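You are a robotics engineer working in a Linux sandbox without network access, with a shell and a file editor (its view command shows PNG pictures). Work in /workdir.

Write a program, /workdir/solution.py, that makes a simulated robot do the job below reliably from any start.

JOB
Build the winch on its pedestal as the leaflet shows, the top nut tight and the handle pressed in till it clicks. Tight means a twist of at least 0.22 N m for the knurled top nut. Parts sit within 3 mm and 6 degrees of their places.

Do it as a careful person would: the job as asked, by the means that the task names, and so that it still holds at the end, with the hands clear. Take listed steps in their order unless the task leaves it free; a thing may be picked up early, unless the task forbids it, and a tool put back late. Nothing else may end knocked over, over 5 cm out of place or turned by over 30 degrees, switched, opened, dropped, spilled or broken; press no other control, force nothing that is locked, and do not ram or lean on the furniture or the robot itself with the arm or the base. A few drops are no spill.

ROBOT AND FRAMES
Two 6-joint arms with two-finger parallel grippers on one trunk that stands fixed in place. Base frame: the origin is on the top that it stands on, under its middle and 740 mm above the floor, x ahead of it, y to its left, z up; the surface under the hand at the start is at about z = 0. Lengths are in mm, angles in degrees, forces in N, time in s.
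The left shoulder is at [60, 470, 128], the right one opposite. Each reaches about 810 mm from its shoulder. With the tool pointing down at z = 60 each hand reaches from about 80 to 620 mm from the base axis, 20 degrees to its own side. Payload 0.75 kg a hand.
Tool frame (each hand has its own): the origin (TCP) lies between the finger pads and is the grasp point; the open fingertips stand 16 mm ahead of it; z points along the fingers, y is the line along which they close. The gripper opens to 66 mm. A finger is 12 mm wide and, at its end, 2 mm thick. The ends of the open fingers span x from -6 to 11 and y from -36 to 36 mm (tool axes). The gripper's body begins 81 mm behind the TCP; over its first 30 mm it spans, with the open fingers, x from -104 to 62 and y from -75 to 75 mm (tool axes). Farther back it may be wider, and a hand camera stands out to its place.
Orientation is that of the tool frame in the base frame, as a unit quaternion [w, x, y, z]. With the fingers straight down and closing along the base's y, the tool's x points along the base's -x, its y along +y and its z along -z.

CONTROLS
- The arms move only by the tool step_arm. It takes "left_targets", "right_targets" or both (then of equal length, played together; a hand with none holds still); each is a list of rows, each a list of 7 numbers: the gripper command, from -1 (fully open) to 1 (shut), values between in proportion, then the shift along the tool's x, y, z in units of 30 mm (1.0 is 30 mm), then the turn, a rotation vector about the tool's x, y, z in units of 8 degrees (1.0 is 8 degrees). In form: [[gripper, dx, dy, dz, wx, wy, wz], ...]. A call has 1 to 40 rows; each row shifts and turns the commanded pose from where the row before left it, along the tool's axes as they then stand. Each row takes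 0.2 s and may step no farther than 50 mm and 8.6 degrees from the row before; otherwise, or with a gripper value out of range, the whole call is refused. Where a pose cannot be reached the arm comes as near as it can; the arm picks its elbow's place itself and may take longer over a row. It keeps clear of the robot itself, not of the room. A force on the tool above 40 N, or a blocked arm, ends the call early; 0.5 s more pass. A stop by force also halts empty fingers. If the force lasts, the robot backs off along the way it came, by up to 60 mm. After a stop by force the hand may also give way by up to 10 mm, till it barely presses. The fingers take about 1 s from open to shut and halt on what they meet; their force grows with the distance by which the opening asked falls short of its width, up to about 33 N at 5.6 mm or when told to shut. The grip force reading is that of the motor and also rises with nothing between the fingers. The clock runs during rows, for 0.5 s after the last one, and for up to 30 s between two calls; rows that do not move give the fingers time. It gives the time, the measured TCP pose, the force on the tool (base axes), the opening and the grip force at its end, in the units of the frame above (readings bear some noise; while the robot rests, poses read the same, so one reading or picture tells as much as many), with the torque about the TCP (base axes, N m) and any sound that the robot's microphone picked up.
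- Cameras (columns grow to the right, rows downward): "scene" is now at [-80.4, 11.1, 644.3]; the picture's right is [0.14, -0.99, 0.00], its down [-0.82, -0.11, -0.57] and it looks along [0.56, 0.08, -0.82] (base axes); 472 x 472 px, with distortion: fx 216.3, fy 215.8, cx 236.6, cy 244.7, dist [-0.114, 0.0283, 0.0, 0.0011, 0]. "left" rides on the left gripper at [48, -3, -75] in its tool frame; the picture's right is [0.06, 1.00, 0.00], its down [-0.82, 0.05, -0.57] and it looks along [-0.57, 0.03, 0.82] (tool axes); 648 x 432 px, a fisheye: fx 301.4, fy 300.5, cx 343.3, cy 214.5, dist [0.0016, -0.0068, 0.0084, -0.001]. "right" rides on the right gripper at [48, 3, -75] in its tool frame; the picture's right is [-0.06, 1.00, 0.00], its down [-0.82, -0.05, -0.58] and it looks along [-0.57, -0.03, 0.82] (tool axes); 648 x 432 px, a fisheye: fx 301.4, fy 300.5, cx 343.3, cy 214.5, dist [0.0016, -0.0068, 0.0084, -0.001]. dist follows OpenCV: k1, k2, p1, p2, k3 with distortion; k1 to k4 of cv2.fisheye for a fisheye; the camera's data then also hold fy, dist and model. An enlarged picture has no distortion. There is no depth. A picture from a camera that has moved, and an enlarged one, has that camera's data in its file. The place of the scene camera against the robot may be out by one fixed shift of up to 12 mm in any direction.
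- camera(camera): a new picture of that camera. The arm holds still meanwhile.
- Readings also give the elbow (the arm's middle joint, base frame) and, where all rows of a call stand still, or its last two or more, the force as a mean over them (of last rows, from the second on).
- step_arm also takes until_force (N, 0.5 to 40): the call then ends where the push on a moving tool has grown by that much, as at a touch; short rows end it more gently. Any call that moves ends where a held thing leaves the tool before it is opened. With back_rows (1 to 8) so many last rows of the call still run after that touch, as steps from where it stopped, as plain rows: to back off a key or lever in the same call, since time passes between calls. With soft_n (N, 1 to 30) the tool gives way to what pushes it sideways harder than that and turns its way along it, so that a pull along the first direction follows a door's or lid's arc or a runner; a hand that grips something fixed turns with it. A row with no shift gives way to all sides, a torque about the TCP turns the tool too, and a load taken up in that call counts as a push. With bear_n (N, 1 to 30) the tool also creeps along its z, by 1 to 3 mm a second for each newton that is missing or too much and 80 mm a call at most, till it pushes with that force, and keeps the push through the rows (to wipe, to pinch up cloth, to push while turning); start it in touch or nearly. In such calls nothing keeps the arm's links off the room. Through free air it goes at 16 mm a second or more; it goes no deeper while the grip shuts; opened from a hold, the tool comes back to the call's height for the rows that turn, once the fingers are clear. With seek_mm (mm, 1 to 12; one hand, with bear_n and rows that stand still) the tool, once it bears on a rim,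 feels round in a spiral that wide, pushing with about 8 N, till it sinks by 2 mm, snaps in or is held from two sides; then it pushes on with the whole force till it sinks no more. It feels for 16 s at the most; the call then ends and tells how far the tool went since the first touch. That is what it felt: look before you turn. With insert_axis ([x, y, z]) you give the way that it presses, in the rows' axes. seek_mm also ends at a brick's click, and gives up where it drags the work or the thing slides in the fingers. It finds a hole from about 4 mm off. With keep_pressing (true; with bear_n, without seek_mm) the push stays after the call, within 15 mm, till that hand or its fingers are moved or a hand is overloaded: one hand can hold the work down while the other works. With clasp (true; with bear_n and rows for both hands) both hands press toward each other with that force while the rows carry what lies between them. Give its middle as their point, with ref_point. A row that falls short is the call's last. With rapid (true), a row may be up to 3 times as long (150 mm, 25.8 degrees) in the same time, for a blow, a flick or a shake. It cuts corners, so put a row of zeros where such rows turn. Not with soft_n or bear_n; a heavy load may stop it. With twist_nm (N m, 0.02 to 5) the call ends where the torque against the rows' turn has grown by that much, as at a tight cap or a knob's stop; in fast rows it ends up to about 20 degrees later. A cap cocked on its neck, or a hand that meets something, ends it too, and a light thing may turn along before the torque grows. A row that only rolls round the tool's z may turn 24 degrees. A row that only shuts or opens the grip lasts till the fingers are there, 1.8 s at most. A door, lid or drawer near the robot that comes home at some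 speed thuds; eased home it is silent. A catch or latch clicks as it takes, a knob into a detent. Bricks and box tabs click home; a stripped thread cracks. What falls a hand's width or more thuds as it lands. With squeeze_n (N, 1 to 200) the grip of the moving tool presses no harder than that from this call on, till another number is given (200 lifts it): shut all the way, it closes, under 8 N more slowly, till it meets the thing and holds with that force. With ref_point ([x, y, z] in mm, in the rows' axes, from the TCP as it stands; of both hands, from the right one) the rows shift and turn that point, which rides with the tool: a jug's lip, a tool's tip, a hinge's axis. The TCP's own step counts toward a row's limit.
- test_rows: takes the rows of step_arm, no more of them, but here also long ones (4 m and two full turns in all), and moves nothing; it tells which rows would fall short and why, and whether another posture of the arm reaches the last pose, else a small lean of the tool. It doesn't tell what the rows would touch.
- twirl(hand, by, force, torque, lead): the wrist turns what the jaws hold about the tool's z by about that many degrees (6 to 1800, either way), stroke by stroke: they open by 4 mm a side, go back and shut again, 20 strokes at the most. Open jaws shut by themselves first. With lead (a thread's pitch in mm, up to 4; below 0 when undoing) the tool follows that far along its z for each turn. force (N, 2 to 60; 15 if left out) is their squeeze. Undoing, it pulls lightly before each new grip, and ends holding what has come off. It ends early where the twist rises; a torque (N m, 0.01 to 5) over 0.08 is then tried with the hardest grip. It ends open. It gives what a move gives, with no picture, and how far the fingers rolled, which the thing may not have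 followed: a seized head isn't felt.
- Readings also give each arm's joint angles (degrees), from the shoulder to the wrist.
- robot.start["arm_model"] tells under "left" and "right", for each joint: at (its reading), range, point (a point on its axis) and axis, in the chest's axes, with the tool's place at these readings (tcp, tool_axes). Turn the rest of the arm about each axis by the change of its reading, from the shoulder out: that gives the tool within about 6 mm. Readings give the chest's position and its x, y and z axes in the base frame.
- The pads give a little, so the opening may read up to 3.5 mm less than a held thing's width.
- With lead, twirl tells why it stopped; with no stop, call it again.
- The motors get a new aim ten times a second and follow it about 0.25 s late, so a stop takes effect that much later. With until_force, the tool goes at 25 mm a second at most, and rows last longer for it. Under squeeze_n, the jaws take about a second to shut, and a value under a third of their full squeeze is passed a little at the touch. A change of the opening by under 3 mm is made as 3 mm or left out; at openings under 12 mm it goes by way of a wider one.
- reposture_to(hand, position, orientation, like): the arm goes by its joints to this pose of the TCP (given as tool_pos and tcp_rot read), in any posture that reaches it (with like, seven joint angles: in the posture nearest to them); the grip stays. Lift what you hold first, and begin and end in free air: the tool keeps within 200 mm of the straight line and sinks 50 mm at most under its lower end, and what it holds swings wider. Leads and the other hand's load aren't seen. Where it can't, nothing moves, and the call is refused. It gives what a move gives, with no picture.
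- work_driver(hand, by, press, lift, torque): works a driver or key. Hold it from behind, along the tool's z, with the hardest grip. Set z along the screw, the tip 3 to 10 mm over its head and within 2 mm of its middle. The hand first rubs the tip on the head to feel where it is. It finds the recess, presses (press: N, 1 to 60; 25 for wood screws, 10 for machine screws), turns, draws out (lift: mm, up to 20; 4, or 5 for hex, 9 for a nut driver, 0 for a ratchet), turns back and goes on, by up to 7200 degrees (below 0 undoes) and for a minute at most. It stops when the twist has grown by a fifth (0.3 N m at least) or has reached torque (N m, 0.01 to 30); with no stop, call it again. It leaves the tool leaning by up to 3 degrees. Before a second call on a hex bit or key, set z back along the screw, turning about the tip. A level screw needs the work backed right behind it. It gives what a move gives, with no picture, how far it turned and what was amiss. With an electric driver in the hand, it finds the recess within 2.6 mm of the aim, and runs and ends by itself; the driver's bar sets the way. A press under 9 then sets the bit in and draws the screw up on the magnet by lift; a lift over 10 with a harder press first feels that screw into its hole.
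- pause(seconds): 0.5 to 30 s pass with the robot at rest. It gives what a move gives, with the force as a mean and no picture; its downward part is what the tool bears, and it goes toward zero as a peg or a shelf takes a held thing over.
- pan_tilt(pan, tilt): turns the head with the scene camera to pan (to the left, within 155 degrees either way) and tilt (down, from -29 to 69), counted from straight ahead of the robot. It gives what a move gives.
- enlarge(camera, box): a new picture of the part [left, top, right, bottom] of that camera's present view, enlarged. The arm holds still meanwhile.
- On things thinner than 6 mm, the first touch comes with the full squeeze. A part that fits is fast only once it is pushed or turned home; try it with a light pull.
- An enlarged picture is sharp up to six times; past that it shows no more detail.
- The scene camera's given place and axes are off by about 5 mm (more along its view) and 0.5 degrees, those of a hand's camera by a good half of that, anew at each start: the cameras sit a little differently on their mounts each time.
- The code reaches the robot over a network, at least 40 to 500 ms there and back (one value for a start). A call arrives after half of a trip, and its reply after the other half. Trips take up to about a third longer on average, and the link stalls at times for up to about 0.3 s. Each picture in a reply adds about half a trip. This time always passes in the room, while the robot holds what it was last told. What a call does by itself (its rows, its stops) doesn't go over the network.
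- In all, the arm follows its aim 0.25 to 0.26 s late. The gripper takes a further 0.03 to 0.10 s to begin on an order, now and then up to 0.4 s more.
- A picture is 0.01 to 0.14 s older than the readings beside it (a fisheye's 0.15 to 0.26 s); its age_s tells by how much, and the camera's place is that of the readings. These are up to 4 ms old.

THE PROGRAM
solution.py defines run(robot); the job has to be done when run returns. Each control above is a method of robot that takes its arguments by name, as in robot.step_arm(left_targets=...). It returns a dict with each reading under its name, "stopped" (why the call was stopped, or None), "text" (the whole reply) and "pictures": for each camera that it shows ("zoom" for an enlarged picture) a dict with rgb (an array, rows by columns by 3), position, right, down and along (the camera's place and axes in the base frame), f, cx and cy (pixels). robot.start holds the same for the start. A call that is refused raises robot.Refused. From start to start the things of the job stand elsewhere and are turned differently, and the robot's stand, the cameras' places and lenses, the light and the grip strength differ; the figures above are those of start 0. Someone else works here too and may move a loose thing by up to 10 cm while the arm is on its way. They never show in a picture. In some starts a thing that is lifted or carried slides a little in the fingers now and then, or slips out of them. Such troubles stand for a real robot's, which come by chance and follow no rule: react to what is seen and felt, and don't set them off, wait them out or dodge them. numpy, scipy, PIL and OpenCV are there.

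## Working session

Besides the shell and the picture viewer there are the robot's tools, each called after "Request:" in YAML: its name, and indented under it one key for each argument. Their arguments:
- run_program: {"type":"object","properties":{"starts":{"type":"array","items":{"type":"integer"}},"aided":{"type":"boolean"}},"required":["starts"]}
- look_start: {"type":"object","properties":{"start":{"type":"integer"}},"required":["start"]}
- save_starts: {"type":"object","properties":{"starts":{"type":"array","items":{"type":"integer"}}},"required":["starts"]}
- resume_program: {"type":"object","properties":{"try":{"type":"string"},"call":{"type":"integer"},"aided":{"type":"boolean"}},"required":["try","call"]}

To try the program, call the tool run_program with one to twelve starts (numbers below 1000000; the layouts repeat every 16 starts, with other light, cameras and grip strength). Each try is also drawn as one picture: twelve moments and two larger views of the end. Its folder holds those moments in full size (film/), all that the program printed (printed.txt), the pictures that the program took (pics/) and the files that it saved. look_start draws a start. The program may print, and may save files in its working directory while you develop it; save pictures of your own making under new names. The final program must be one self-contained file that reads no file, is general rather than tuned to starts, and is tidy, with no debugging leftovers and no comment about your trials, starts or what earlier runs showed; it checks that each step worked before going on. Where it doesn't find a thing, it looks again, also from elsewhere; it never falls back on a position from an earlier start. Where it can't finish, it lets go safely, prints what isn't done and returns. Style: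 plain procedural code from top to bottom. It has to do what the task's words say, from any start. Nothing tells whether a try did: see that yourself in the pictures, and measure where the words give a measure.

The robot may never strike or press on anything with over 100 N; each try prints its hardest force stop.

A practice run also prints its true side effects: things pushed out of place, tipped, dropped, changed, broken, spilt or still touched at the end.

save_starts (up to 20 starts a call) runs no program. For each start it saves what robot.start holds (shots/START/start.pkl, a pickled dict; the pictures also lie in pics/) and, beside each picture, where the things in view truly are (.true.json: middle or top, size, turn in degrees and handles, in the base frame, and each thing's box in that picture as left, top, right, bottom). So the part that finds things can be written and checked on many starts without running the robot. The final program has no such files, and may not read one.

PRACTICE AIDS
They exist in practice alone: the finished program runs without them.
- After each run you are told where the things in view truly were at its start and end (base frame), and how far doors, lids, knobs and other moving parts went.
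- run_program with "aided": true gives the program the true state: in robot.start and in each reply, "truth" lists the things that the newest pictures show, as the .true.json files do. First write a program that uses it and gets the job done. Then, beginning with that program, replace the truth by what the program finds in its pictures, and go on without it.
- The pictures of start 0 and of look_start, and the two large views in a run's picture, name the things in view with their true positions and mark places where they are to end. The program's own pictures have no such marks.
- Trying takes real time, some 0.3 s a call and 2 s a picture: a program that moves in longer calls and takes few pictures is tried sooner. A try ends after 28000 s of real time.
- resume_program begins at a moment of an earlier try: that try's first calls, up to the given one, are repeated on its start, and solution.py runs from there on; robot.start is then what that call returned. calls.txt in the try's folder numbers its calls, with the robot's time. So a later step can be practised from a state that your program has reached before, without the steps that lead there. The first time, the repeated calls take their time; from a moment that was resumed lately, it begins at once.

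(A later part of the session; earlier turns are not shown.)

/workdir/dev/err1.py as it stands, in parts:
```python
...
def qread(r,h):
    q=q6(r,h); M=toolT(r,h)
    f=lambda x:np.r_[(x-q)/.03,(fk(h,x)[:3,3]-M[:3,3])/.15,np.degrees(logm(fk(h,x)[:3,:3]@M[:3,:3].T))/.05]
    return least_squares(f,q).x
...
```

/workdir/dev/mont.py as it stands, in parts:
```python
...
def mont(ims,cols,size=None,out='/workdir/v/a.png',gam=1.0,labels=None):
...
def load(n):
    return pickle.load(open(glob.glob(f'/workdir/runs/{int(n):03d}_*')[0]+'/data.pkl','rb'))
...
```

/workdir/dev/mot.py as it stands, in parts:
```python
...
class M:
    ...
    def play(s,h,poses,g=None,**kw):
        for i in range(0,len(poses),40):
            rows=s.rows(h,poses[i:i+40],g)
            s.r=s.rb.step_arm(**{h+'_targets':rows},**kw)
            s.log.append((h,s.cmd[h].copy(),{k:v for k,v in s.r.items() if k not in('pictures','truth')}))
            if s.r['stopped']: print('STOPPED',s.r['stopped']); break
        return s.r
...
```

```bash
cd /workdir; cat dev/base.py dev/kin.py dev/mot.py; cat solution.py
```

```text
import numpy as np, cv2, json, pickle, os
from scipy.spatial.transform import Rotation as Rot
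from scipy.optimize import least_squares

def rv(v): return Rot.from_rotvec(np.asarray(v,float)).as_matrix()
def logm(R): return Rot.from_matrix(R).as_rotvec()
def q2R(q): return Rot.from_quat([q[1],q[2],q[3],q[0]]).as_matrix()
def R2q(R):
    q=Rot.from_matrix(R).as_quat(); return [q[3],q[0],q[1],q[2]]
def T(R=np.eye(3),p=(0,0,0)):
    M=np.eye(4); M[:3,:3]=R; M[:3,3]=p; return M
def inv(M): return T(M[:3,:3].T,-M[:3,:3].T@M[:3,3])
def Rz(d): return rv([0,0,np.radians(d)])
def Ry(d): return rv([0,np.radians(d),0])
def Rx(d): return rv([np.radians(d),0,0])
def app(M,P): return np.asarray(P,float)@M[:3,:3].T+M[:3,3]
def camT(p):
    R=np.array([p['right'],p['down'],p['along']],float).T
    U,_,V=np.linalg.svd(R)
    return T(U@V,p['position'])
def proj_c(p,X):
    X=np.asarray(X,float)
    m=p.get('model')
    x,y,z=X[...,0],X[...,1],X[...,2]
    if m=='fisheye':
        r=np.hypot(x,y)+1e-12; th=np.arctan2(r,z); k=p['dist']; t2=th*th
        s=th*(1+t2*(k[0]+t2*(k[1]+t2*(k[2]+t2*k[3]))))/r
        u,v=x*s,y*s
    else:
        u,v=x/z,y/z
        if m=='radial':
            k1,k2,p1,p2,k3=p['dist']; r2=u*u+v*v; s=1+r2*(k1+r2*(k2+r2*k3))
            u,v=u*s+2*p1*u*v+p2*(r2+2*u*u), v*s+p1*(r2+2*v*v)+2*p2*u*v
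    return np.stack([p['f']*u+p['cx'],p.get('fy',p['f'])*v+p['cy']],-1)
def proj(p,X,C=None):
    if C is None: C=camT(p)
    return proj_c(p,app(inv(C),X))
def ray_c(p,uv):
    uv=np.asarray(uv,float)
    u=(uv[...,0]-p['cx'])/p['f']; v=(uv[...,1]-p['cy'])/p.get('fy',p['f'])
    m=p.get('model')
    if m=='fisheye':
        d=np.hypot(u,v)+1e-12; th=d.copy(); k=p['dist']
        for _ in range(8):
            t2=th*th; th=d/(1+t2*(k[0]+t2*(k[1]+t2*(k[2]+t2*k[3]))))
        return np.stack([u/d*np.sin(th),v/d*np.sin(th),np.cos(th)],-1)
    if m=='radial':
        k1,k2,p1,p2,k3=p['dist']; x,y=u.copy(),v.copy()
        for _ in range(20):
            r2=x*x+y*y; s=1+r2*(k1+r2*(k2+r2*k3))
            x,y=(u-2*p1*x*y-p2*(r2+2*x*x))/s,(v-p1*(r2+2*y*y)-2*p2*x*y)/s
        u,v=x,y
    r=np.stack([u,v,np.ones_like(u)],-1)
    return r/np.linalg.norm(r,axis=-1,keepdims=True)
def loadpic(path):
    p=json.load(open(path.replace('.png','.json')))
    p['rgb']=cv2.imread(path)[:,:,::-1].copy()
    return p
def toolT(r,h): return T(q2R(r[h+'_tcp_rot']),r[h+'_tool_pos'])
from base import *
SH={'left':np.array([60.,470,128]),'right':np.array([60.,-470,128])}
SG={'left':-1,'right':1}
LIM=np.array([[-175,175],[-104,70],[2,178],[-175,175],[-105,126],[-175,175]],float)
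L1=np.hypot(300,60); A1=np.degrees(np.arctan2(60,300)); L2=300.; L3=200.
def q6(r,h):
    q=r[h+'_joint angles']; return np.array([q[0],q[1],q[3],q[4],q[5],q[6]],float)
def fk(h,q,frames=False):
    s=SG[h]
    R0=Rz(s*q[0]); R1=R0@Ry(q[1]); e=SH[h]+R1@[60,0,300]
    R2=R1@Ry(q[2]); w=e+R2@[0,0,L2]
    R3=R2@Rz(s*q[3]); R4=R3@Ry(q[4]); R5=R4@Rz(s*q[5])
    M=T(R5,w+R5@[0,0,L3])
    if frames: return M,[R0[:,2]*s,R0[:,1],R0[:,1],R2[:,2]*s,R3[:,1],R4[:,2]*s],[SH[h],SH[h],e,w,w,w]
    return M
def ik(h,M):
    """both wrist solutions (may be out of limits); [] if out of reach"""
    s=SG[h]; w=M[:3,3]-L3*M[:3,2]-SH[h]
    yaw=np.degrees(np.arctan2(w[1],w[0])); r=np.hypot(w[0],w[1]); d=np.hypot(r,w[2])
    if d>L1+L2-0.5 or d<20: return []
    b=np.degrees(np.arccos((L1*L1+d*d-L2*L2)/(2*L1*d))); g=np.degrees(np.arccos((L1*L1+L2*L2-d*d)/(2*L1*L2)))
    q2=np.degrees(np.arctan2(r,w[2]))-b-A1; q3=180-g+A1
    W=(Rz(yaw)@Ry(q2+q3)).T@M[:3,:3]
    out=[]
    for sg in (1,-1):
        p=sg*np.degrees(np.arccos(np.clip(W[2,2],-1,1)))
        a=np.degrees(np.arctan2(sg*W[1,2],sg*W[0,2])); c=np.degrees(np.arctan2(sg*W[2,1],-sg*W[2,0]))
        out.append(np.array([s*yaw,q2,q3,s*a,p,s*c]))
    return out
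def margin(q): return min((q-LIM[:,0]).min(),(LIM[:,1]-q).min())
DOWN=np.diag([-1.,1,-1])
def ori(az,tilt=0):
    """camera (+x) side faces azimuth az; fingers lean toward az by tilt"""
    return Rz(az-180)@DOWN@Ry(tilt)
if __name__=='__main__':
    np.set_printoptions(precision=2,suppress=True,linewidth=200)
    for s in range(0,16,3):
        d=pickle.load(open(f'../shots/{s}/start.pkl','rb'))
        for h in ('left','right'):
            M=toolT(d,h); q=q6(d,h); F=fk(h,q)
            print(F[:3,3]-M[:3,3],np.degrees(logm(F[:3,:3]@M[:3,:3].T)),ik(h,M)[0]-q, (inv(M)@camT(d['pictures'][h]))[:3].round(3).ravel())
    print(ori(0,30))
from kin import *
import time
np.set_printoptions(precision=2,suppress=True,linewidth=200)
class M:
    def __init__(s,robot):
        s.rb=robot; s.r=robot.start; s.cmd={h:toolT(s.r,h) for h in SH}; s.g={h:-1 for h in SH}; s.log=[]; s.pics=[]
    def pose(s,h): return toolT(s.r,h)
    def rows(s,h,poses,g=None):
        out=[]; c=s.cmd[h]
        if g is not None: s.g[h]=g
        for P in poses:
            D=inv(c)@P; out.append([float(s.g[h])]+list(map(float,D[:3,3]/30))+list(map(float,np.degrees(logm(D[:3,:3]))/8))); c=P
        s.cmd[h]=c
        return out
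    def play(s,h,poses,g=None,**kw):
        for i in range(0,len(poses),40):
            rows=s.rows(h,poses[i:i+40],g)
            s.r=s.rb.step_arm(**{h+'_targets':rows},**kw)
            s.log.append((h,s.cmd[h].copy(),{k:v for k,v in s.r.items() if k not in('pictures','truth')}))
            if s.r['stopped']: print('STOPPED',s.r['stopped']); break
        return s.r
    def line(s,A,B,step=30,ang=7):
        w=logm(A[:3,:3].T@B[:3,:3]); n=max(1,int(np.ceil(max(np.linalg.norm(B[:3,3]-A[:3,3])/step,np.degrees(np.linalg.norm(w))/ang))))
        return [T(A[:3,:3]@rv(w*k/n),A[:3,3]+(B[:3,3]-A[:3,3])*k/n) for k in range(1,n+1)]
    def go(s,h,P,step=30,still=1,g=None,**kw):
        return s.play(h,s.line(s.cmd[h],P,step)+[P]*still,g,**kw)
    def jgo(s,h,P,which=0):
        q=ik(h,P)[which]
        s.r=s.rb.reposture_to(hand=h,position=list(map(float,P[:3,3])),orientation=list(map(float,R2q(P[:3,:3]))),like=list(map(float,[q[0],q[1],0,q[2],q[3],q[4],q[5]])))
        s.cmd[h]=P.copy()
        s.log.append((h,s.cmd[h].copy(),{k:v for k,v in s.r.items() if k not in('pictures','truth')}))
        return s.r
    def grip(s,h,g,**kw): return s.play(h,[s.cmd[h]],g,**kw)
    def pic(s,cam,box=None,tag=''):
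        r=s.rb.camera(camera=cam) if box is None else s.rb.enlarge(camera=cam,box=[int(round(b)) for b in box])
        p=list(r['pictures'].values())[0]
        p=dict(p,cam=cam,tag=tag,box=box,r={k:v for k,v in s.r.items() if k not in('pictures','truth','arm_model')},truth=r.get('truth'),cmd={h:c.copy() for h,c in s.cmd.items()})
        s.pics.append(p); return p
    def save(s,name='data.pkl'):
        pickle.dump({'pics':s.pics,'log':s.log},open(name,'wb'))

XC={'left':T(np.array([[0.056,0.998,0.0],[-0.82,0.046,-0.574],[-0.57,0.032,0.819]]).T,[48,-3,-75]),
    'right':T(np.array([[-0.056,0.998,0.0],[-0.82,-0.046,-0.574],[-0.57,-0.032,0.819]]).T,[48,3,-75])}
for _h in XC:
    _U,_,_V=np.linalg.svd(XC[_h][:3,:3]); XC[_h][:3,:3]=_U@_V
def hand_pts(w):
    P=[]
    for z,x0,x1,t in ((16,-3,8,2),(5,-7,11,6),(-10,-12,15,11),(-28,-19,21,18),(-45,-26,29,24),(-62,-19,19,24)):
        P+=[[x,s*(w/2+d),z] for x in (x0,x1) for d in (0,t) for s in (-1,1)]
    P+=[[x,y,z] for x,z in ((19,-70),(-19,-70),(30,-94),(-30,-94)) for y in np.linspace(-75,75,9)]
    P+=[[x,y,z] for x,z in ((-87,-90),(-95,-93),(-104,-113),(-68,-130),(-55,-106),(-35,-100)) for y in (-22,0,22)]
    P+=[[x,y,z] for x,z in ((54,-70),(63,-83),(50,-93),(41,-80)) for y in (-10,0,10)]
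    P+=[[35*np.cos(a),35*np.sin(a),z] for a in np.arange(8)*np.pi/4 for z in (-125,-160,-200,-235)]
    return np.array(P,float)
def clearance(h,P,q,obs,w=66):
    X=app(P,hand_pts(w)); _,_,O=fk(h,q,True)
    F=np.array([O[2]+(O[3]-O[2])*k for k in np.linspace(0,1,8)])
    X=np.vstack([X,F]); rad=np.r_[np.zeros(len(X)-8),np.full(8,40)]
    d=X[:,2].copy()
    for (x,y,r,t) in obs:
        a=np.hypot(X[:,0]-x,X[:,1]-y)-r; b=X[:,2]-t
        d=np.minimum(d,np.where((a>0)&(b>0),np.hypot(a,b),np.maximum(a,b)))
    return (d-rad).min()
def look_pose(h,X,az,el,dist,obs,q0=None,minc=35):
    a,e=np.radians([az,el]); z=-np.array([np.cos(e)*np.cos(a),np.cos(e)*np.sin(a),np.sin(e)])
    x0=np.array([-np.sin(a),np.cos(a),0]); best=None
    for roll in range(0,360,15):
        R=np.array([x0,np.cross(z,x0),z]).T@Rz(roll)
        P=T(R,np.array(X)-z*dist)@inv(XC[h])
        for k,q in enumerate(ik(h,P)[:1]):
            if margin(q)<8 or abs(q[4])<15: continue
            c=clearance(h,P,q,obs)
            if c<minc: continue
            sc=min(c,60)-0.1*np.abs(q-(q0 if q0 is not None else q*[1,1,1,0,1,0])).sum()
            if best is None or sc>best[0]: best=(sc,P,q)
def zoom_at(m,cam,ref,X,half,tag=''):
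    u=proj(ref,X); H,W=ref['rgb'].shape[:2]
    u=np.clip(u,[half,half],[W-half,H-half])
    return m.pic(cam,[u[0]-half,u[1]-half,u[0]+half,u[1]+half],tag)
def hop(m,h,P,z=330):
    A=m.cmd[h].copy(); B=P.copy()
    def up(A):
        U=A.copy()
        for zz in np.arange(z,A[2,3],-10):
            U[2,3]=zz
            s=ik(h,U)
            if s and margin(s[0])>2: return U
        return A
    m.go(h,up(A),step=45); m.jgo(h,up(B)); m.go(h,P,step=40,still=3)
import sys; sys.path.insert(0,'/workdir/dev')
from err1 import *
def run(robot):
    m=M(robot); rng=np.random.default_rng(1); h='left'; out={}
    for name,P in (('far',T(ori(-110,35),[420,200,200])),('near',T(ori(120,0),[300,350,160]))):
        m.jgo(h,P); q0=ik(h,P)[0]
        def go(Q):
            m.play(h,[fk(h,q) for q in Q]); return np.r_[m.r['time_s'],Q[-1]-q0,qread(m.r,h)-q0,m.r[h+'_force']]
        L=[]
        for a in list(np.arange(0,2,.2))+list(np.arange(2,-2,-.2))+list(np.arange(-2,1.1,.2))+[1]*10: L.append(go([q0+a]))
        out[name+'loop']=np.array(L)
        for dn,amps in (('d1',[1.5,-1.3,1.1,-.9,.7,-.5,.3,0]),('d2',np.repeat([1.2,-1,.8,-.6,.4,-.2,0],2)),('d3',np.r_[np.linspace(2,.2,14)*(-1)**np.arange(14),0])):
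            L=[]
            for k in range(8):
                q=q0+rng.uniform(-1,1,6); L.append(go([q+a*np.array([.6,1,1,.6,.6,.7]) for a in amps]))
            out[name+dn]=np.array(L)
        L=[]
        for k in range(20):
            if k%4==0: q=q0+rng.uniform(-2,2,6)
            L.append(go([q]))
        out[name+'step']=np.array(L)
        out[name+'q']=q0
    pickle.dump(out,open('data.pkl','wb'))
```

```bash
cd /workdir; cat dev/mont.py dev/trk.py dev/err1.py dev/err2.py; ls v start0 start0/pics shots/0 shots/0/pics pics
```

```text
import sys,cv2,numpy as np,pickle,glob
def mont(ims,cols,size=None,out='/workdir/v/a.png',gam=1.0,labels=None):
    o=[]
    for i,im in enumerate(ims):
        if size:
            s=size/max(im.shape[:2]); im=cv2.resize(im,None,fx=s,fy=s,interpolation=cv2.INTER_AREA if s<1 else cv2.INTER_CUBIC)
        im=(255*(im/255.)**gam).astype(np.uint8)[:,:,::-1].copy()
        if labels: cv2.putText(im,str(labels[i]),(3,14),0,0.5,(0,255,255),1,cv2.LINE_AA)
        o.append(im)
    H=max(i.shape[0] for i in o); W=max(i.shape[1] for i in o)
    rows=(len(o)+cols-1)//cols; C=np.zeros((rows*H,cols*W,3),np.uint8)
    for i,im in enumerate(o): C[i//cols*H:i//cols*H+im.shape[0],i%cols*W:i%cols*W+im.shape[1]]=im
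    cv2.imwrite(out,C)
def load(n):
    return pickle.load(open(glob.glob(f'/workdir/runs/{int(n):03d}_*')[0]+'/data.pkl','rb'))
from base import proj
def rect(p,C,O,ex,ey,xr,yr,ppm=8,grid=10,gam=0.7):
    xs=np.arange(xr[0],xr[1],1/ppm); ys=np.arange(yr[1],yr[0],-1/ppm)
    X=np.array(O,float)+xs[None,:,None]*np.array(ex,float)+ys[:,None,None]*np.array(ey,float)
    U=proj(p,X,C).astype(np.float32)
    im=cv2.remap(p['rgb'],U[...,0],U[...,1],cv2.INTER_CUBIC)
    im=(255*(im/255.)**gam).astype(np.uint8); ov=im.copy()
    for x in np.arange(np.ceil(xr[0]/grid)*grid,xr[1],grid):
        u=int(round((x-xr[0])*ppm)); cv2.line(ov,(u,0),(u,im.shape[0]),(0,0,255),1); cv2.putText(im,'%g'%x,(u+2,im.shape[0]-4),0,0.35,(255,255,255),1,cv2.LINE_AA)
    for y in np.arange(np.ceil(yr[0]/grid)*grid,yr[1],grid):
        v=int(round((yr[1]-y)*ppm)); cv2.line(ov,(0,v),(im.shape[1],v),(0,0,255),1); cv2.putText(im,'%g'%y,(2,v-2),0,0.35,(255,255,255),1,cv2.LINE_AA)
    return cv2.addWeighted(im,0.7,ov,0.3,0)
def side(p,C,O,xr,yr,**k):
    d=C[:2,3]-np.array(O[:2]); d/=np.linalg.norm(d)
    return rect(p,C,O,[-d[1],d[0],0],[0,0,1],xr,yr,**k)
def plot(series,W=480,H=360,title=''):
    im=np.full((H,W,3),255,np.uint8); X=np.concatenate([s[0] for s in series]); Y=np.concatenate([s[1] for s in series])
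    x0,x1,y0,y1=X.min(),X.max()+1e-9,Y.min(),Y.max()+1e-9
    f=lambda x,y:(int(40+(x-x0)/(x1-x0)*(W-50)),int(H-20-(y-y0)/(y1-y0)*(H-40)))
    for v in np.linspace(y0,y1,7): cv2.line(im,f(x0,v),f(x1,v),(220,220,220)); cv2.putText(im,'%.2f'%v,(0,f(x0,v)[1]),0,.35,(0,0,0))
    for v in np.linspace(x0,x1,7): cv2.line(im,f(v,y0),f(v,y1),(220,220,220)); cv2.putText(im,'%.1f'%v,(f(v,y0)[0]-12,H-5),0,.35,(0,0,0))
    for (x,y),c in zip(series,[(255,0,0),(0,0,255),(0,160,0),(200,120,0),(160,0,160),(0,160,160)]*3):
        p=[f(a,b) for a,b in zip(x,y)]; cv2.polylines(im,[np.array(p)],False,c,1,cv2.LINE_AA)
        for u in p: cv2.circle(im,u,2,c,-1)
    cv2.putText(im,title,(60,12),0,.45,(0,0,0)); return im
from mot import *
from mont import *
def feat(p,s=1.0):
    k=('F',s)
    if k not in p:
        im=np.sqrt(cv2.GaussianBlur(p['rgb'].astype(np.float32),(0,0),s)+4)
        L=im.mean(2); l=np.log(im)
        p[k]=np.dstack([np.log(L),1.5*(l[...,0]-l[...,1]),1.0*(l[...,1]-l[...,2])])
    return p[k]
def circle(r,z,c=(0,0),n=48,a0=0,a1=360):
    a=np.radians(a0+(a1-a0)*(np.arange(n)+.5)/n)
    return np.c_[c[0]+r*np.cos(a),c[1]+r*np.sin(a),np.full(n,z),-np.sin(a),np.cos(a),np.zeros(n)]
def seg(a,b,n=10):
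    a,b=np.array(a,float),np.array(b,float); k=(np.arange(n)[:,None]+.5)/n
    return np.c_[a+k*(b-a),np.tile((b-a)/np.linalg.norm(b-a),(n,1))]
def poly(V,z,n=4):
    return np.vstack([seg([*V[i],z],[*V[(i+1)%len(V)],z],n) for i in range(len(V))])
def flank(r,z0,z1,eye,c=(0,0),n=12):
    d=np.array(eye[:2])-c; D=np.linalg.norm(d); a=np.arctan2(d[1],d[0]); b=np.arccos(min(r/D,1))
    return np.vstack([seg([c[0]+r*np.cos(a+s*b),c[1]+r*np.sin(a+s*b),z0],[c[0]+r*np.cos(a+s*b),c[1]+r*np.sin(a+s*b),z1],n) for s in(-1,1)])
def behind(X,eye,r,z0,z1,c=(0,0)):
    """ray from X to eye passes through the upright cylinder"""
    d=eye-X; o=X[:,:2]-c; a=(d[:,:2]**2).sum(1)+1e-9; b=(o*d[:,:2]).sum(1); q=b*b-a*((o**2).sum(1)-r*r)
    s=np.sqrt(np.maximum(q,0)); dz=np.where(abs(d[:,2])<1e-6,1e-6,d[:,2]); ta,tb=(z0-X[:,2])/dz,(z1-X[:,2])/dz
    lo=np.maximum(np.maximum((-b-s)/a,np.minimum(ta,tb)),0); hi=np.minimum(np.minimum((-b+s)/a,np.maximum(ta,tb)),1)
    return (q>0)&(hi>lo)
def find(p,C,E,R,s=1.0,thr=0.004):
    u=proj(p,E[:,:3],C); t=proj(p,E[:,:3]+0.1*E[:,3:6],C)-u; t/=np.linalg.norm(t,axis=1,keepdims=True)+1e-12
    n=np.c_[-t[:,1],t[:,0]]; k=np.arange(-R-2,R+3)*1.0; F=feat(p,s); H,W=F.shape[:2]
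    S=0
    for a in(-2,0,2):
        G=(u[:,None]+k[None,:,None]*n[:,None]+a*t[:,None]).astype(np.float32)
        S=S+cv2.remap(F,G[...,0],G[...,1],cv2.INTER_LINEAR,borderMode=cv2.BORDER_REPLICATE)/3
    g=np.linalg.norm(S[:,2:]-S[:,:-2],axis=2)/2
    pk=(g[:,1:-1]>=g[:,2:])&(g[:,1:-1]>g[:,:-2])
    sc=pk*np.sqrt(g[:,1:-1])*np.exp(-(k[2:-2]/R)**2)
    j=sc.argmax(1)+1; i=np.arange(len(u)); a,b,c=g[i,j-1],g[i,j],g[i,j+1]
    d=k[j+1]+np.clip(0.5*(a-c)/(a-2*b+c-1e-12),-.5,.5)
    ok=(sc.max(1)>0)&(b>thr)&(u.min(1)>R+3)&(u[:,0]<W-R-4)&(u[:,1]<H-R-4)
    return u+d[:,None]*n,n,ok,b
def draw(p,C,E,col=(255,0,255),im=None,z=1):
    if im is None: im=cv2.resize(p['rgb'],None,fx=z,fy=z,interpolation=cv2.INTER_CUBIC)
    for u in proj(p,E[:,:3],C):
        if np.abs(u).max()<5000: cv2.circle(im,(int(((u[0]+.5)*z-.5)*16),int(((u[1]+.5)*z-.5)*16)),14,col,-1,cv2.LINE_AA,4)
    return im

POCK=np.array([(23.83,30.27),(37.49,22.8),(38.74,17.9),(35.57,13.85),(30.71,13.55),(20.95,26.87)])
def ped_edges(eye):
    L=[]
    c=[(79.6,84.6),(-79.6,84.6),(-79.6,-84.6),(79.6,-84.6)]
    for i in range(4):
        a,b=np.array(c[i]),np.array(c[(i+1)%4]); mid=(a+b)/2
        if (eye[:2]-mid)@mid<0: L.append(seg([*a,19.2],[*b,19.2],20))
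    for x in(-67,67):
        for y in(-72,72): L.append(circle(3.45,20.5,(x,y),14))
    for a in np.radians([0,-40,180,140]): L.append(circle(3.45,25,(52*np.cos(a),52*np.sin(a)),14))
    L.append(circle(61.9,24.4,n=50))
    for s in(-1,1): L+=[circle(9,37.6,(0,s*35),14),circle(5.14,37.6,(0,s*35),12)]
    L+=[flank(15,85,165,eye,n=14),flank(18,28,47,eye,n=3)]
    if eye[2]>215: L+=[circle(13.73,183.1,n=20),circle(9.65,183.1,n=20),circle(8.39,181.5,n=20)]
    E=np.vstack(L)
    return E[~behind(E[:,:3],eye,14.4,20,175)&~behind(E[:,:3],eye,17.5,20,49)]
def darkmask(p):
    if 'dark' not in p:
        im=cv2.blur(p['rgb'],(5,5)).astype(np.int16); k=9 if 'model' not in p else 5
        m=((im.max(2)<75)&(im.max(2)-im.min(2)<22)).astype(np.uint8)
        p['dark']=cv2.dilate(cv2.erode(m,np.ones((k,k))),np.ones((2*k+3,2*k+3)))
    return p['dark']
def unhidden(p,C,E):
    d=darkmask(p); u=np.round(proj(p,E[:,:3],C)).astype(int)
    return d[np.clip(u[:,1],0,d.shape[0]-1),np.clip(u[:,0],0,d.shape[1]-1)]==0
def coarse(p,C,E,R,rolls=(-5,-2.5,0,2.5,5)):
    F=feat(p,1.5); gx=cv2.Sobel(F,-1,1,0)/8; gy=cv2.Sobel(F,-1,0,1)/8; maps=[]
    for a in np.arange(8)*np.pi/8:
        g=np.linalg.norm(gx*np.cos(a)+gy*np.sin(a),axis=2); g=g/(g+.02); maps.append(np.pad((g-cv2.GaussianBlur(g,(0,0),6))*(darkmask(p)==0),2*R))
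    best=None; ctr=E[:,:3].mean(0); ax=(ctr-C[:3,3])/np.linalg.norm(ctr-C[:3,3])
    for ro in rolls:
        C2=T(rv(ax*np.radians(ro))@C[:3,:3],C[:3,3])
        u=proj(p,E[:,:3],C2); t=proj(p,E[:,:3]+.1*E[:,3:6],C2)-u; o=np.round(np.arctan2(t[:,0],-t[:,1])/np.pi*8).astype(int)%8
        S=np.zeros((2*R+1,2*R+1),np.float32)
        for (x,y),k in zip(np.round(u).astype(int),o):
            if -R<=x<F.shape[1]+R-1 and -R<=y<F.shape[0]+R-1: S+=maps[k][y+R:y+3*R+1,x+R:x+3*R+1]
        j=np.unravel_index(S.argmax(),S.shape)
        if best is None or S[j]>best[0]: best=(S[j],C2,np.array([j[1]-R,j[0]-R]))
    s,C2,d=best; u=proj(p,ctr,C2); a,b=ray_c(p,u+d),ray_c(p,u); w=np.cross(a,b)
    return C2@T(rv(w/(np.linalg.norm(w)+1e-12)*np.arcsin(np.linalg.norm(w)))),s/len(E)
def track(p,C,edges,Rs=(8,5,3,3),sp=15,sr=3):
    C0=C.copy(); W0=np.diag([1/np.radians(sr)**2]*3+[1/sp**2]*3)
    for R in Rs:
        E=edges(C[:3,3]); u,n,ok,b=find(p,C,E,R); ok&=unhidden(p,C,E); E,u,n=E[ok],u[ok],n[ok]
        f=lambda x:((proj(p,E[:,:3],T(rv(x[:3])@C[:3,:3],C[:3,3]+x[3:]))-u)*n).sum(1)
        r=f(np.zeros(6)); J=np.array([(f(d)-r)/d.max() for d in np.diag([1e-4]*3+[.02]*3)]).T
        x=np.zeros(6); x0=np.r_[logm(C[:3,:3]@C0[:3,:3].T),C[:3,3]-C0[:3,3]]
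        for s in np.linspace(R/2,R/5,8):
            e=r+J@x; w=1/(1+(e/s)**2)**2; H=J.T@(J*w[:,None])+W0; x=-np.linalg.solve(H,J.T@(w*r)+W0@x0)
        C=T(rv(x[:3])@C[:3,:3],C[:3,3]+x[3:])
    return C,dict(n=len(r),inl=float((abs(e)<1).mean()) if len(r) else 0,med=float(np.median(abs(e))) if len(r) else 9,cov=np.linalg.inv(H))
def jpath(h,qa,qb,step=45,ang=8):
    F=[fk(h,qa+(qb-qa)*k) for k in np.linspace(0,1,13)]
    n=max(max(np.linalg.norm(a[:3,3]-b[:3,3])/step,np.degrees(np.linalg.norm(logm(a[:3,:3].T@b[:3,:3])))/ang) for a,b in zip(F,F[1:]))*12
    n=max(1,int(np.ceil(n*1.02)))
    return [qa+(qb-qa)*k/n for k in range(1,n+1)]
from trk import *
def qread(r,h):
    q=q6(r,h); M=toolT(r,h)
    f=lambda x:np.r_[(x-q)/.03,(fk(h,x)[:3,3]-M[:3,3])/.15,np.degrees(logm(fk(h,x)[:3,:3]@M[:3,:3].T))/.05]
    return least_squares(f,q).x
def grav(h,q):
    M,A,O=fk(h,q,True); ms=[(2,(O[1]+O[2])/2*1.0,.8),(3,O[2]*.5+O[3]*.5,.75),(5,app(M,[0,0,-130]),.3),(6,app(M,[-15,0,-95]),.65)]
    return np.array([sum(np.cross(c-O[j],[0,0,-9.81e-3*m])@A[j] for k,c,m in ms if k>j) for j in range(6)])
if __name__=='__main__':
  for s in (2,0,7):
    D=pickle.load(open(f'../runs/008_start{s}/data.pkl','rb'))
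    for h in ('left','right'):
        O=[o for o in D['out'] if o['h']==h and o['i2']['n']>200 and o['i2']['inl']>.55]
        Q=[qread(o['r'],h) for o in O]; G=[grav(h,q) for q in Q]
        X=np.mean([inv(toolT(o['r'],h))@o['Cr'] for o in O],0); X=camT(dict(right=X[:3,0],down=X[:3,1],along=X[:3,2],position=X[:3,3]))
        def pred(x,q,g):
            M=fk(h,q+x[:6]+x[18:24]*g); M=T(rv(np.radians(x[6:9]))@M[:3,:3],M[:3,3]+x[9:12])
            return M@T(rv(np.radians(x[12:15])),x[15:18])@X
        for name,use in (('joints+mount',[0,1,2,3,4,5,9,10,11,12,13,14,15,16,17]),('rot+mount',range(6,18)),('all',range(18)),('all+g',range(24))):
            use=list(use)
            def res(y):
                x=np.zeros(24); x[use]=y; R=[]
                for o,q,g in zip(O,Q,G):
                    C=pred(x,q,g); R.append(np.r_[np.degrees(logm(o['C'][:3,:3]@C[:3,:3].T))*5,o['C'][:3,3]-C[:3,3]])
                return np.r_[np.ravel(R),y*.1]
            o=least_squares(res,np.zeros(len(use)),loss='soft_l1'); R=o.fun[:6*len(O)].reshape(-1,6); x=np.zeros(24); x[use]=o.x
            print(s,h,len(O),name,'rot',1.48*np.median(abs(R[:,:3]),0)/5,'pos',1.48*np.median(abs(R[:,3:]),0))
            if name.startswith('all+'): print('    dq',x[:6],'Rw',x[6:9],'dp',x[9:12],'mount',x[12:18],'g',x[18:])
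from err1 import *
for s in (2,0,7):
    D=pickle.load(open(f'../runs/008_start{s}/data.pkl','rb'))
    for h in ('left','right'):
        O=[o for o in D['out'] if o['h']==h and o['i2']['n']>200 and o['i2']['inl']>.6]
        Q=[qread(o['r'],h) for o in O]; G=[grav(h,q) for q in Q]; ped=D['ped']+[0,0,50]
        X=np.mean([inv(toolT(o['r'],h))@o['Cr'] for o in O],0); X=camT(dict(right=X[:3,0],down=X[:3,1],along=X[:3,2],position=X[:3,3]))
        def pred(x,q,g):
            M=fk(h,q+x[:6]+x[18:24]*g+x[24:30]*np.tanh(g/.02)+x[30:36]*np.sin(np.radians(q))+x[36:42]*np.cos(np.radians(q))+x[42:48]*q/57); M=T(rv(np.radians(x[6:9]))@M[:3,:3],M[:3,3]+x[9:12])
            return M@T(rv(np.radians(x[12:15])),x[15:18])@X
        b=[0,1,2,3,4,5,9,10,11,12,13,14,15,16,17]
        for name,use in (('base',b),('+Rw',b+[6,7,8]),('+g',b+[19,20,21,22,23]),('+lash',b+[25,26,27,28,29]),('+gain',b+[*range(42,48)]),('+sin',b+[*range(30,42)])):
            def res(y):
                x=np.zeros(48); x[use]=y; R=[]
                for o,q,g in zip(O,Q,G):
                    C=pred(x,q,g); e=app(C@inv(o['C']),ped)-ped
                    R.append(np.r_[np.degrees(logm(o['C'][:3,:3]@C[:3,:3].T))*3,e])
                return np.r_[np.ravel(R),y*.1]
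            o=least_squares(res,np.zeros(len(use)),loss='soft_l1',f_scale=.5); R=o.fun[:6*len(O)].reshape(-1,6); x=np.zeros(48); x[use]=o.x
            print(s,h,len(O),name,'rot',1.48*np.median(abs(R[:,:3]),0)/3,'ped',1.48*np.median(abs(R[:,3:]),0),o.x[15:] if name!='base' else o.x)
pics:

shots/0:
pics
start.pkl

shots/0/pics:
000_left.json
000_left.png
000_left.true.json
000_right.json
000_right.png
000_right.true.json
000_scene.json
000_scene.png
000_scene.true.json

start0:
pics

start0/pics:
000_left.json
000_left.png
000_right.json
000_right.png
000_scene.json
000_scene.png

v:
a.png
b.png
c.png
lay0.png
lay1.png
lay2.png
lay3.png
leaf.png
```

View /workdir/start0/pics/000_scene.png

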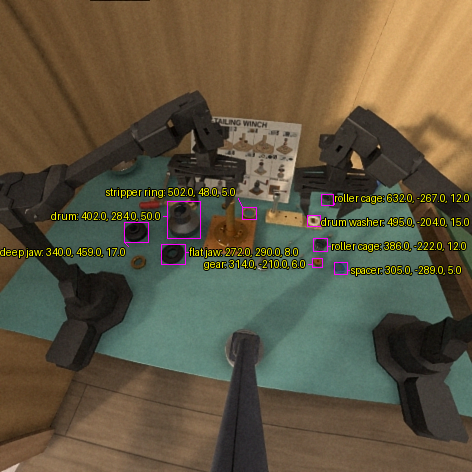

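View /workdir/v/leaf.png

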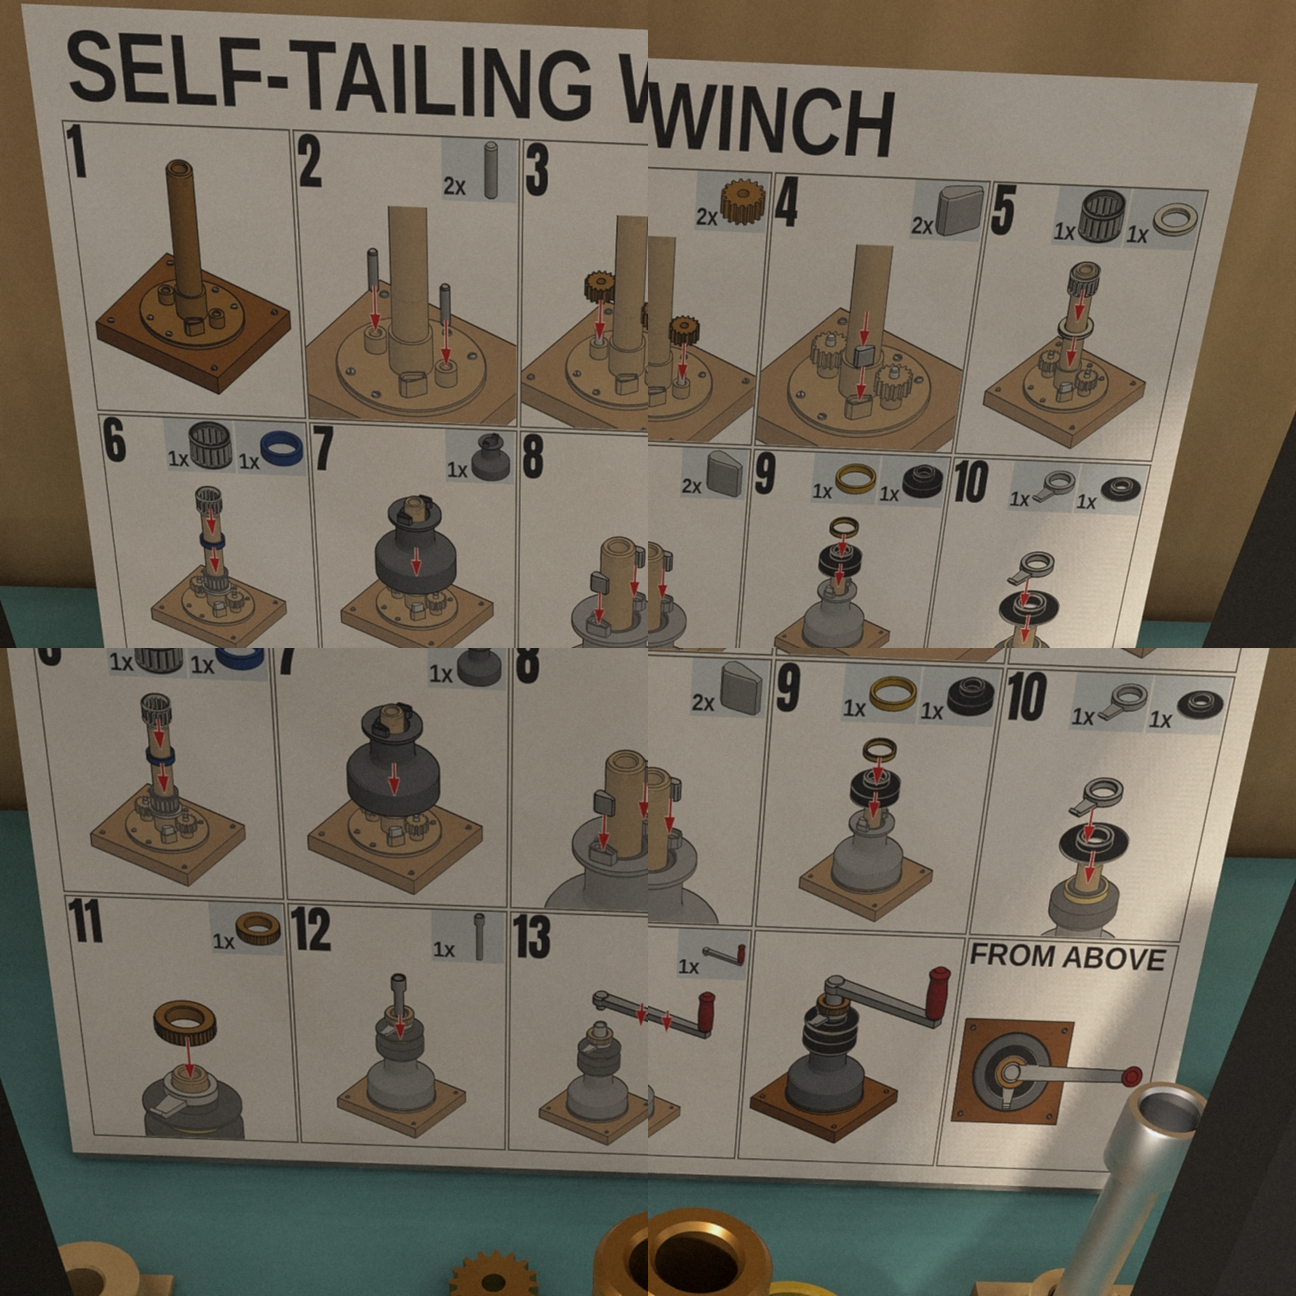

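```bash
cd /workdir/dev; cat > /tmp/a.py <<'E'
import sys; sys.path.insert(0,'/workdir/dev')
from mont import *
D=load(7); P=D['pics']
idx=[29,33,35,37,39,43,49,53,55,57,63,65,69,71,73,77]
mont([P[i]['rgb'] for i in idx],4,400,labels=idx,gam=0.7)
print([(i,p['tag']) for i,p in enumerate(P) if i%2==1 and i>27])
E
python /tmp/a.py
```

```text
[(29, 'cage -90 89'), (31, 'cage 90 40'), (33, 'spacer -90 89'), (35, 'pawl -90 89'), (37, 'pin -90 89'), (39, 'gear -90 89'), (41, 'gear -90 40'), (43, 'rack -90 89'), (45, 'rack 180 30'), (47, 'rack -90 30'), (49, 'spindle -90 89'), (51, 'spindle 180 20'), (53, 'drum 90 89'), (55, 'drum 90 50'), (57, 'drum 135 15'), (59, 'drum 90 10'), (61, 'drum 180 45'), (63, 'deep 135 70'), (65, 'flat 90 89'), (67, 'flat -90 45'), (69, 'ring 90 89'), (71, 'nut 90 89'), (73, 'feeder 90 89'), (75, 'feeder 60 45'), (77, 'handle 90 89'), (79, 'handle 90 30'), (81, 'handle 135 45')]
```

View /workdir/v/a.png

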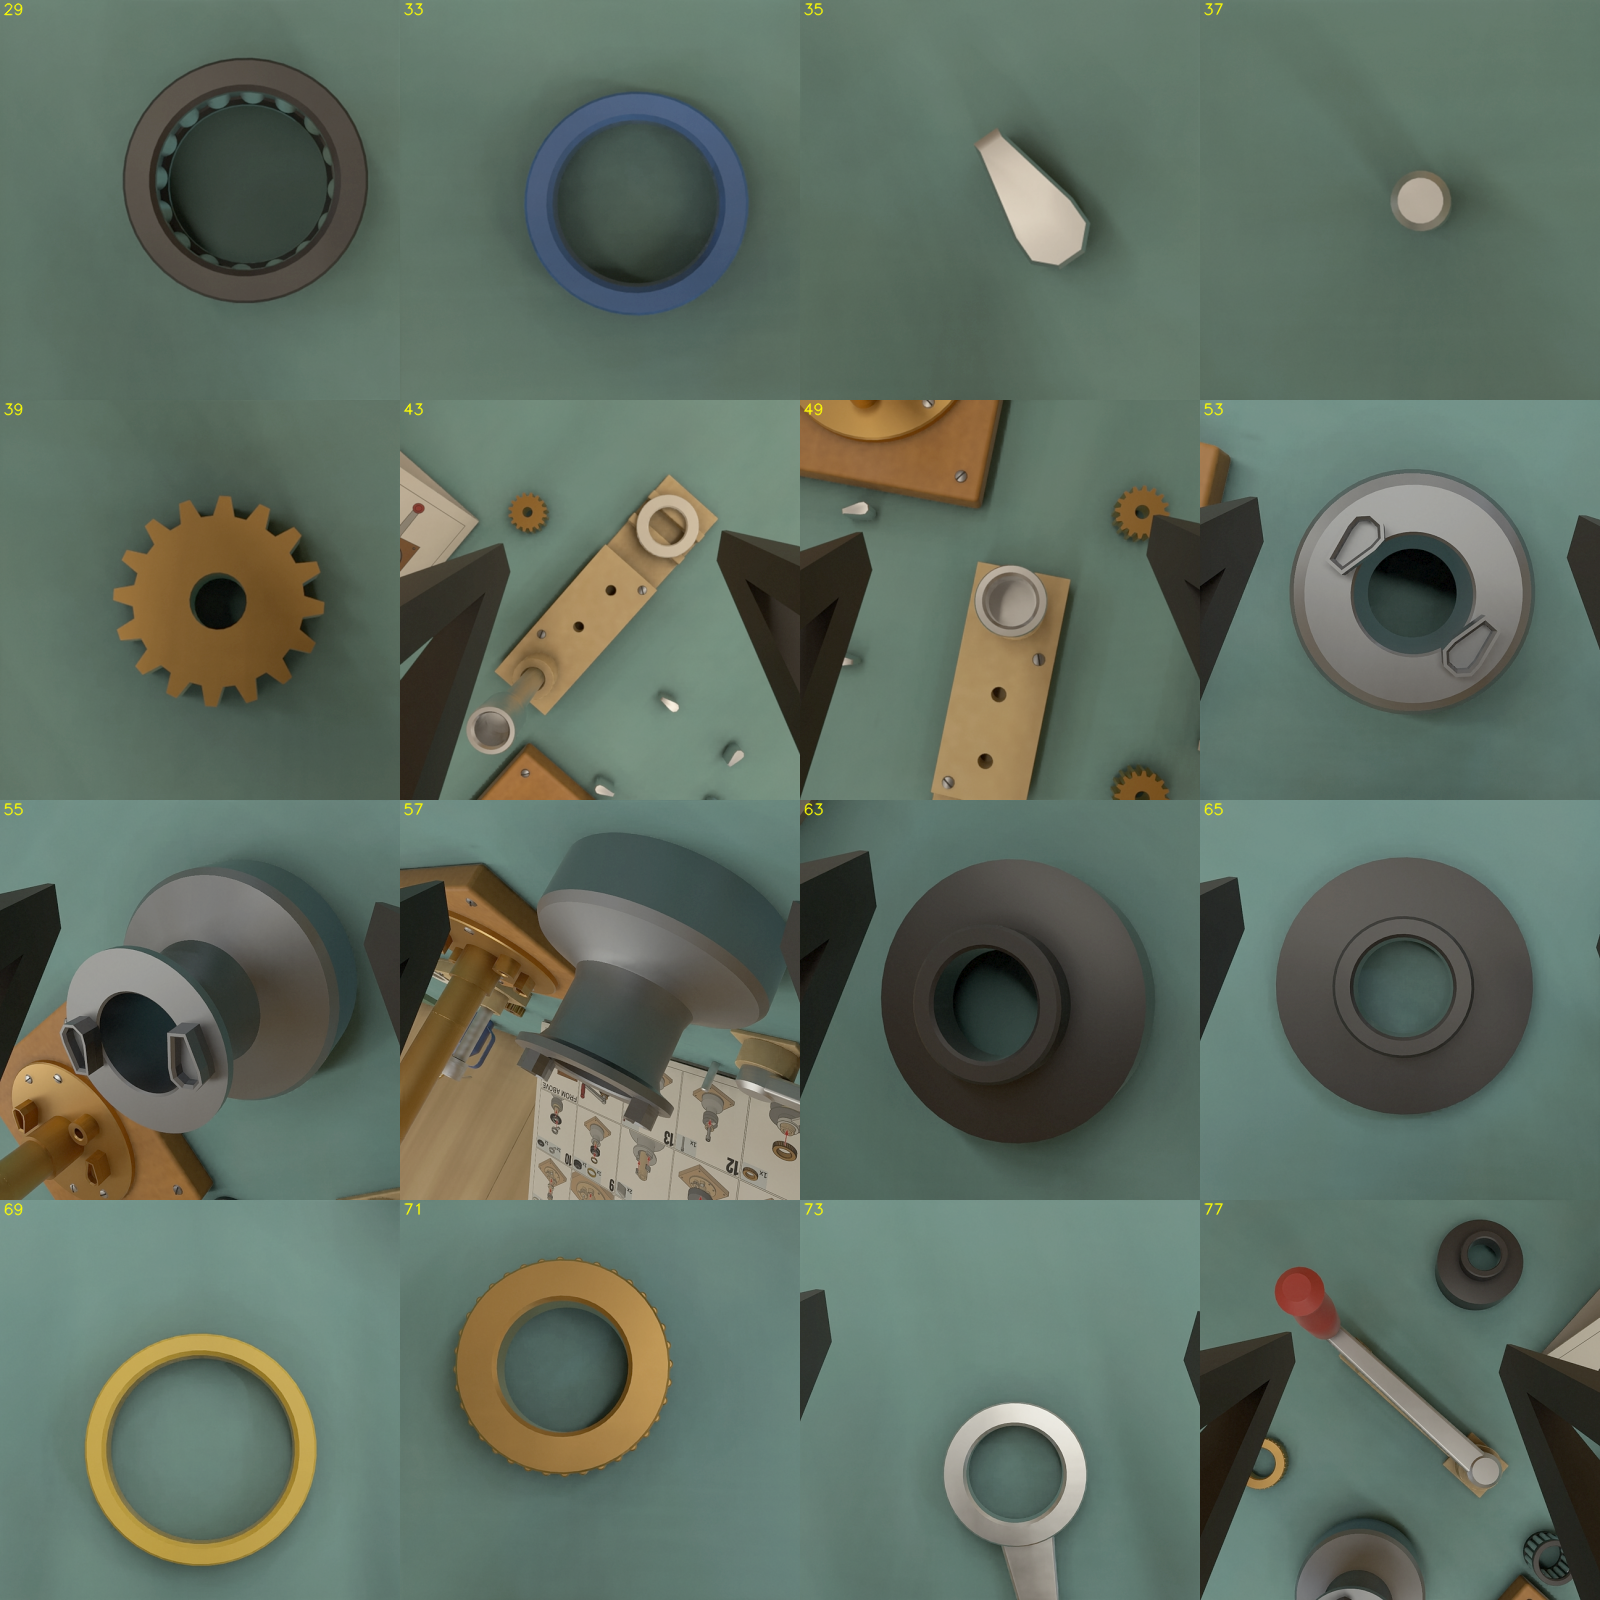

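```bash
cd /workdir; cat > solution.py <<'E'
import sys; sys.path.insert(0,'/workdir/dev')
from err1 import *
def run(robot):
    m=M(robot); rng=np.random.default_rng(1); h='left'; out={}
    for name,P in (('far',T(ori(-110,35),[420,200,200])),('near',T(ori(120,0),[300,350,160]))):
        m.jgo(h,P); q0=ik(h,P)[0]
        def go(Q):
            m.play(h,[fk(h,q) for q in Q]); return np.r_[m.r['time_s'],Q[-1]-q0,qread(m.r,h)-q0,m.r[h+'_force']]
        L=[]
        for a in list(np.arange(0,2,.2))+list(np.arange(2,-2,-.2))+list(np.arange(-2,1.1,.2))+[1]*10: L.append(go([q0+a]))
        out[name+'loop']=np.array(L)
        w=np.array([.6,1,-1,.6,.6,.7])
        for dn,amps in (('d1',[1.5,-1.3,1.1,-.9,.7,-.5,.3,0]),('d2',np.repeat([1.2,-1,.8,-.6,.4,-.2,0],2)),('d3',np.r_[np.linspace(1.6,.2,14)*(-1)**np.arange(14),0])):
            L=[]
            for k in range(8):
                q=q0+rng.uniform(-1,1,6); go([q]); L.append(go([q+a*w for a in amps]))
            out[name+dn]=np.array(L)
        L=[]
        for k in range(20):
            if k%4==0: q=q0+rng.uniform(-1.2,1.2,6)
            L.append(go([q]))
        out[name+'step']=np.array(L)
        out[name+'q']=q0
    pickle.dump(out,open('data.pkl','wb'))
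E
python - <<'E'
import json
d=json.load(open('/workdir/shots/0/pics/000_scene.true.json'))
print(json.dumps(d)[:1500])
E
```

```text
{"time_s": 0.0, "things": [{"name": "gear pin", "centre": [648.0, -153.0, 15.0], "size": [8.0, 8.0, 30.0], "yaw": 21.0, "tilt": 0, "foot_top_z": [0.0, 30.0]}, {"name": "gear", "centre": [524.0, 147.0, 6.0], "size": [32.0, 32.0, 12.0], "yaw": 44.0, "tilt": 0, "foot_top_z": [0.0, 12.0]}, {"name": "gear pin", "centre": [369.0, -113.0, 15.0], "size": [8.0, 8.0, 30.0], "yaw": 104.0, "tilt": 0, "foot_top_z": [0.0, 30.0]}, {"name": "gear", "centre": [314.0, -210.0, 6.0], "size": [32.0, 32.0, 12.0], "yaw": 86.0, "tilt": 0, "foot_top_z": [0.0, 12.0], "box": [312, 258, 322, 267]}, {"name": "pawl", "centre": [565.0, -144.0, 7.0], "size": [17.0, 8.0, 14.0], "yaw": -152.0, "tilt": 0, "foot_top_z": [0.0, 14.0]}, {"name": "pawl", "centre": [433.0, -264.0, 7.0], "size": [17.0, 8.0, 14.0], "yaw": 112.0, "tilt": 0, "foot_top_z": [0.0, 14.0]}, {"name": "pawl", "centre": [327.0, -155.0, 7.0], "size": [17.0, 8.0, 14.0], "yaw": 128.0, "tilt": 0, "foot_top_z": [0.0, 14.0]}, {"name": "pawl", "centre": [283.0, -126.0, 7.0], "size": [17.0, 8.0, 14.0], "yaw": -9.0, "tilt": 0, "foot_top_z": [0.0, 14.0]}, {"name": "drum washer", "centre": [495.0, -204.0, 15.0], "size": [50.0, 50.0, 5.0], "yaw": -90.0, "tilt": 0, "foot_top_z": [12.0, 17.0], "box": [307, 215, 320, 226]}, {"name": "roller cage", "centre": [386.0, -222.0, 12.0], "size": [42.0, 42.0, 24.0], "yaw": -104.0, "tilt": 0, "foot_top_z": [0.0, 24.0], "box": [313, 238, 327, 251]}, {"name": "roller cage", "centre": [632.0, -267.0, 12.0], "size": [42.0,
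```

Request:
run_program:
  starts: [0]
  aided: true

```text
start 0: the program ran to its end; ended at 337 s after 250 calls; force stops 0; side effects: none; picture: runs/010_start0/film.png
truly, at the start (base frame, mm): gear pin middle [648.0, -153.0, 15.0], turned 21.0 degrees; gear middle [524.0, 147.0, 6.0], turned 44.0 degrees; gear pin middle [369.0, -113.0, 15.0], turned 104.0 degrees; gear middle [314.0, -210.0, 6.0], turned 86.0 degrees; pawl middle [565.0, -144.0, 7.0], turned -152.0 degrees; pawl middle [433.0, -264.0, 7.0], turned 112.0 degrees; pawl middle [327.0, -155.0, 7.0], turned 128.0 degrees; pawl middle [283.0, -126.0, 7.0], turned -9.0 degrees; drum washer middle [495.0, -204.0, 15.0], turned -90.0 degrees; roller cage middle [386.0, -222.0, 12.0], turned -104.0 degrees; roller cage middle [632.0, -267.0, 12.0], turned -73.0 degrees; spacer middle [305.0, -289.0, 5.0], turned -46.0 degrees; drum middle [402.0, 284.0, 50.0], turned -89.0 degrees; deep jaw middle [340.0, 459.0, 17.0], turned 14.0 degrees; stripper ring middle [502.0, 48.0, 5.0], turned -38.0 degrees; flat jaw middle [272.0, 290.0, 8.0], turned 169.0 degrees
truly, at the end (base frame, mm): gear pin middle [648.0, -153.0, 15.0], turned 21.0 degrees; gear middle [524.0, 147.0, 6.0], turned 44.0 degrees; gear pin middle [369.0, -113.0, 15.0], turned 104.0 degrees; gear middle [314.0, -210.0, 6.0], turned 86.0 degrees; pawl middle [565.0, -144.0, 7.0], turned -152.0 degrees; pawl middle [433.0, -264.0, 7.0], turned 112.0 degrees; pawl middle [327.0, -155.0, 7.0], turned 128.0 degrees; pawl middle [283.0, -126.0, 7.0], turned -9.0 degrees; drum washer middle [495.0, -204.0, 15.0], turned -90.0 degrees; roller cage middle [386.0, -222.0, 12.0], turned -104.0 degrees; roller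 cage middle [632.0, -267.0, 12.0], turned -73.0 degrees; spacer middle [305.0, -289.0, 5.0], turned -46.0 degrees; drum middle [402.0, 284.0, 50.0], turned -89.0 degrees; deep jaw middle [340.0, 459.0, 17.0], turned 14.0 degrees; stripper ring middle [502.0, 48.0, 5.0], turned -38.0 degrees; flat jaw middle [272.0, 290.0, 8.0], turned 169.0 degrees
```

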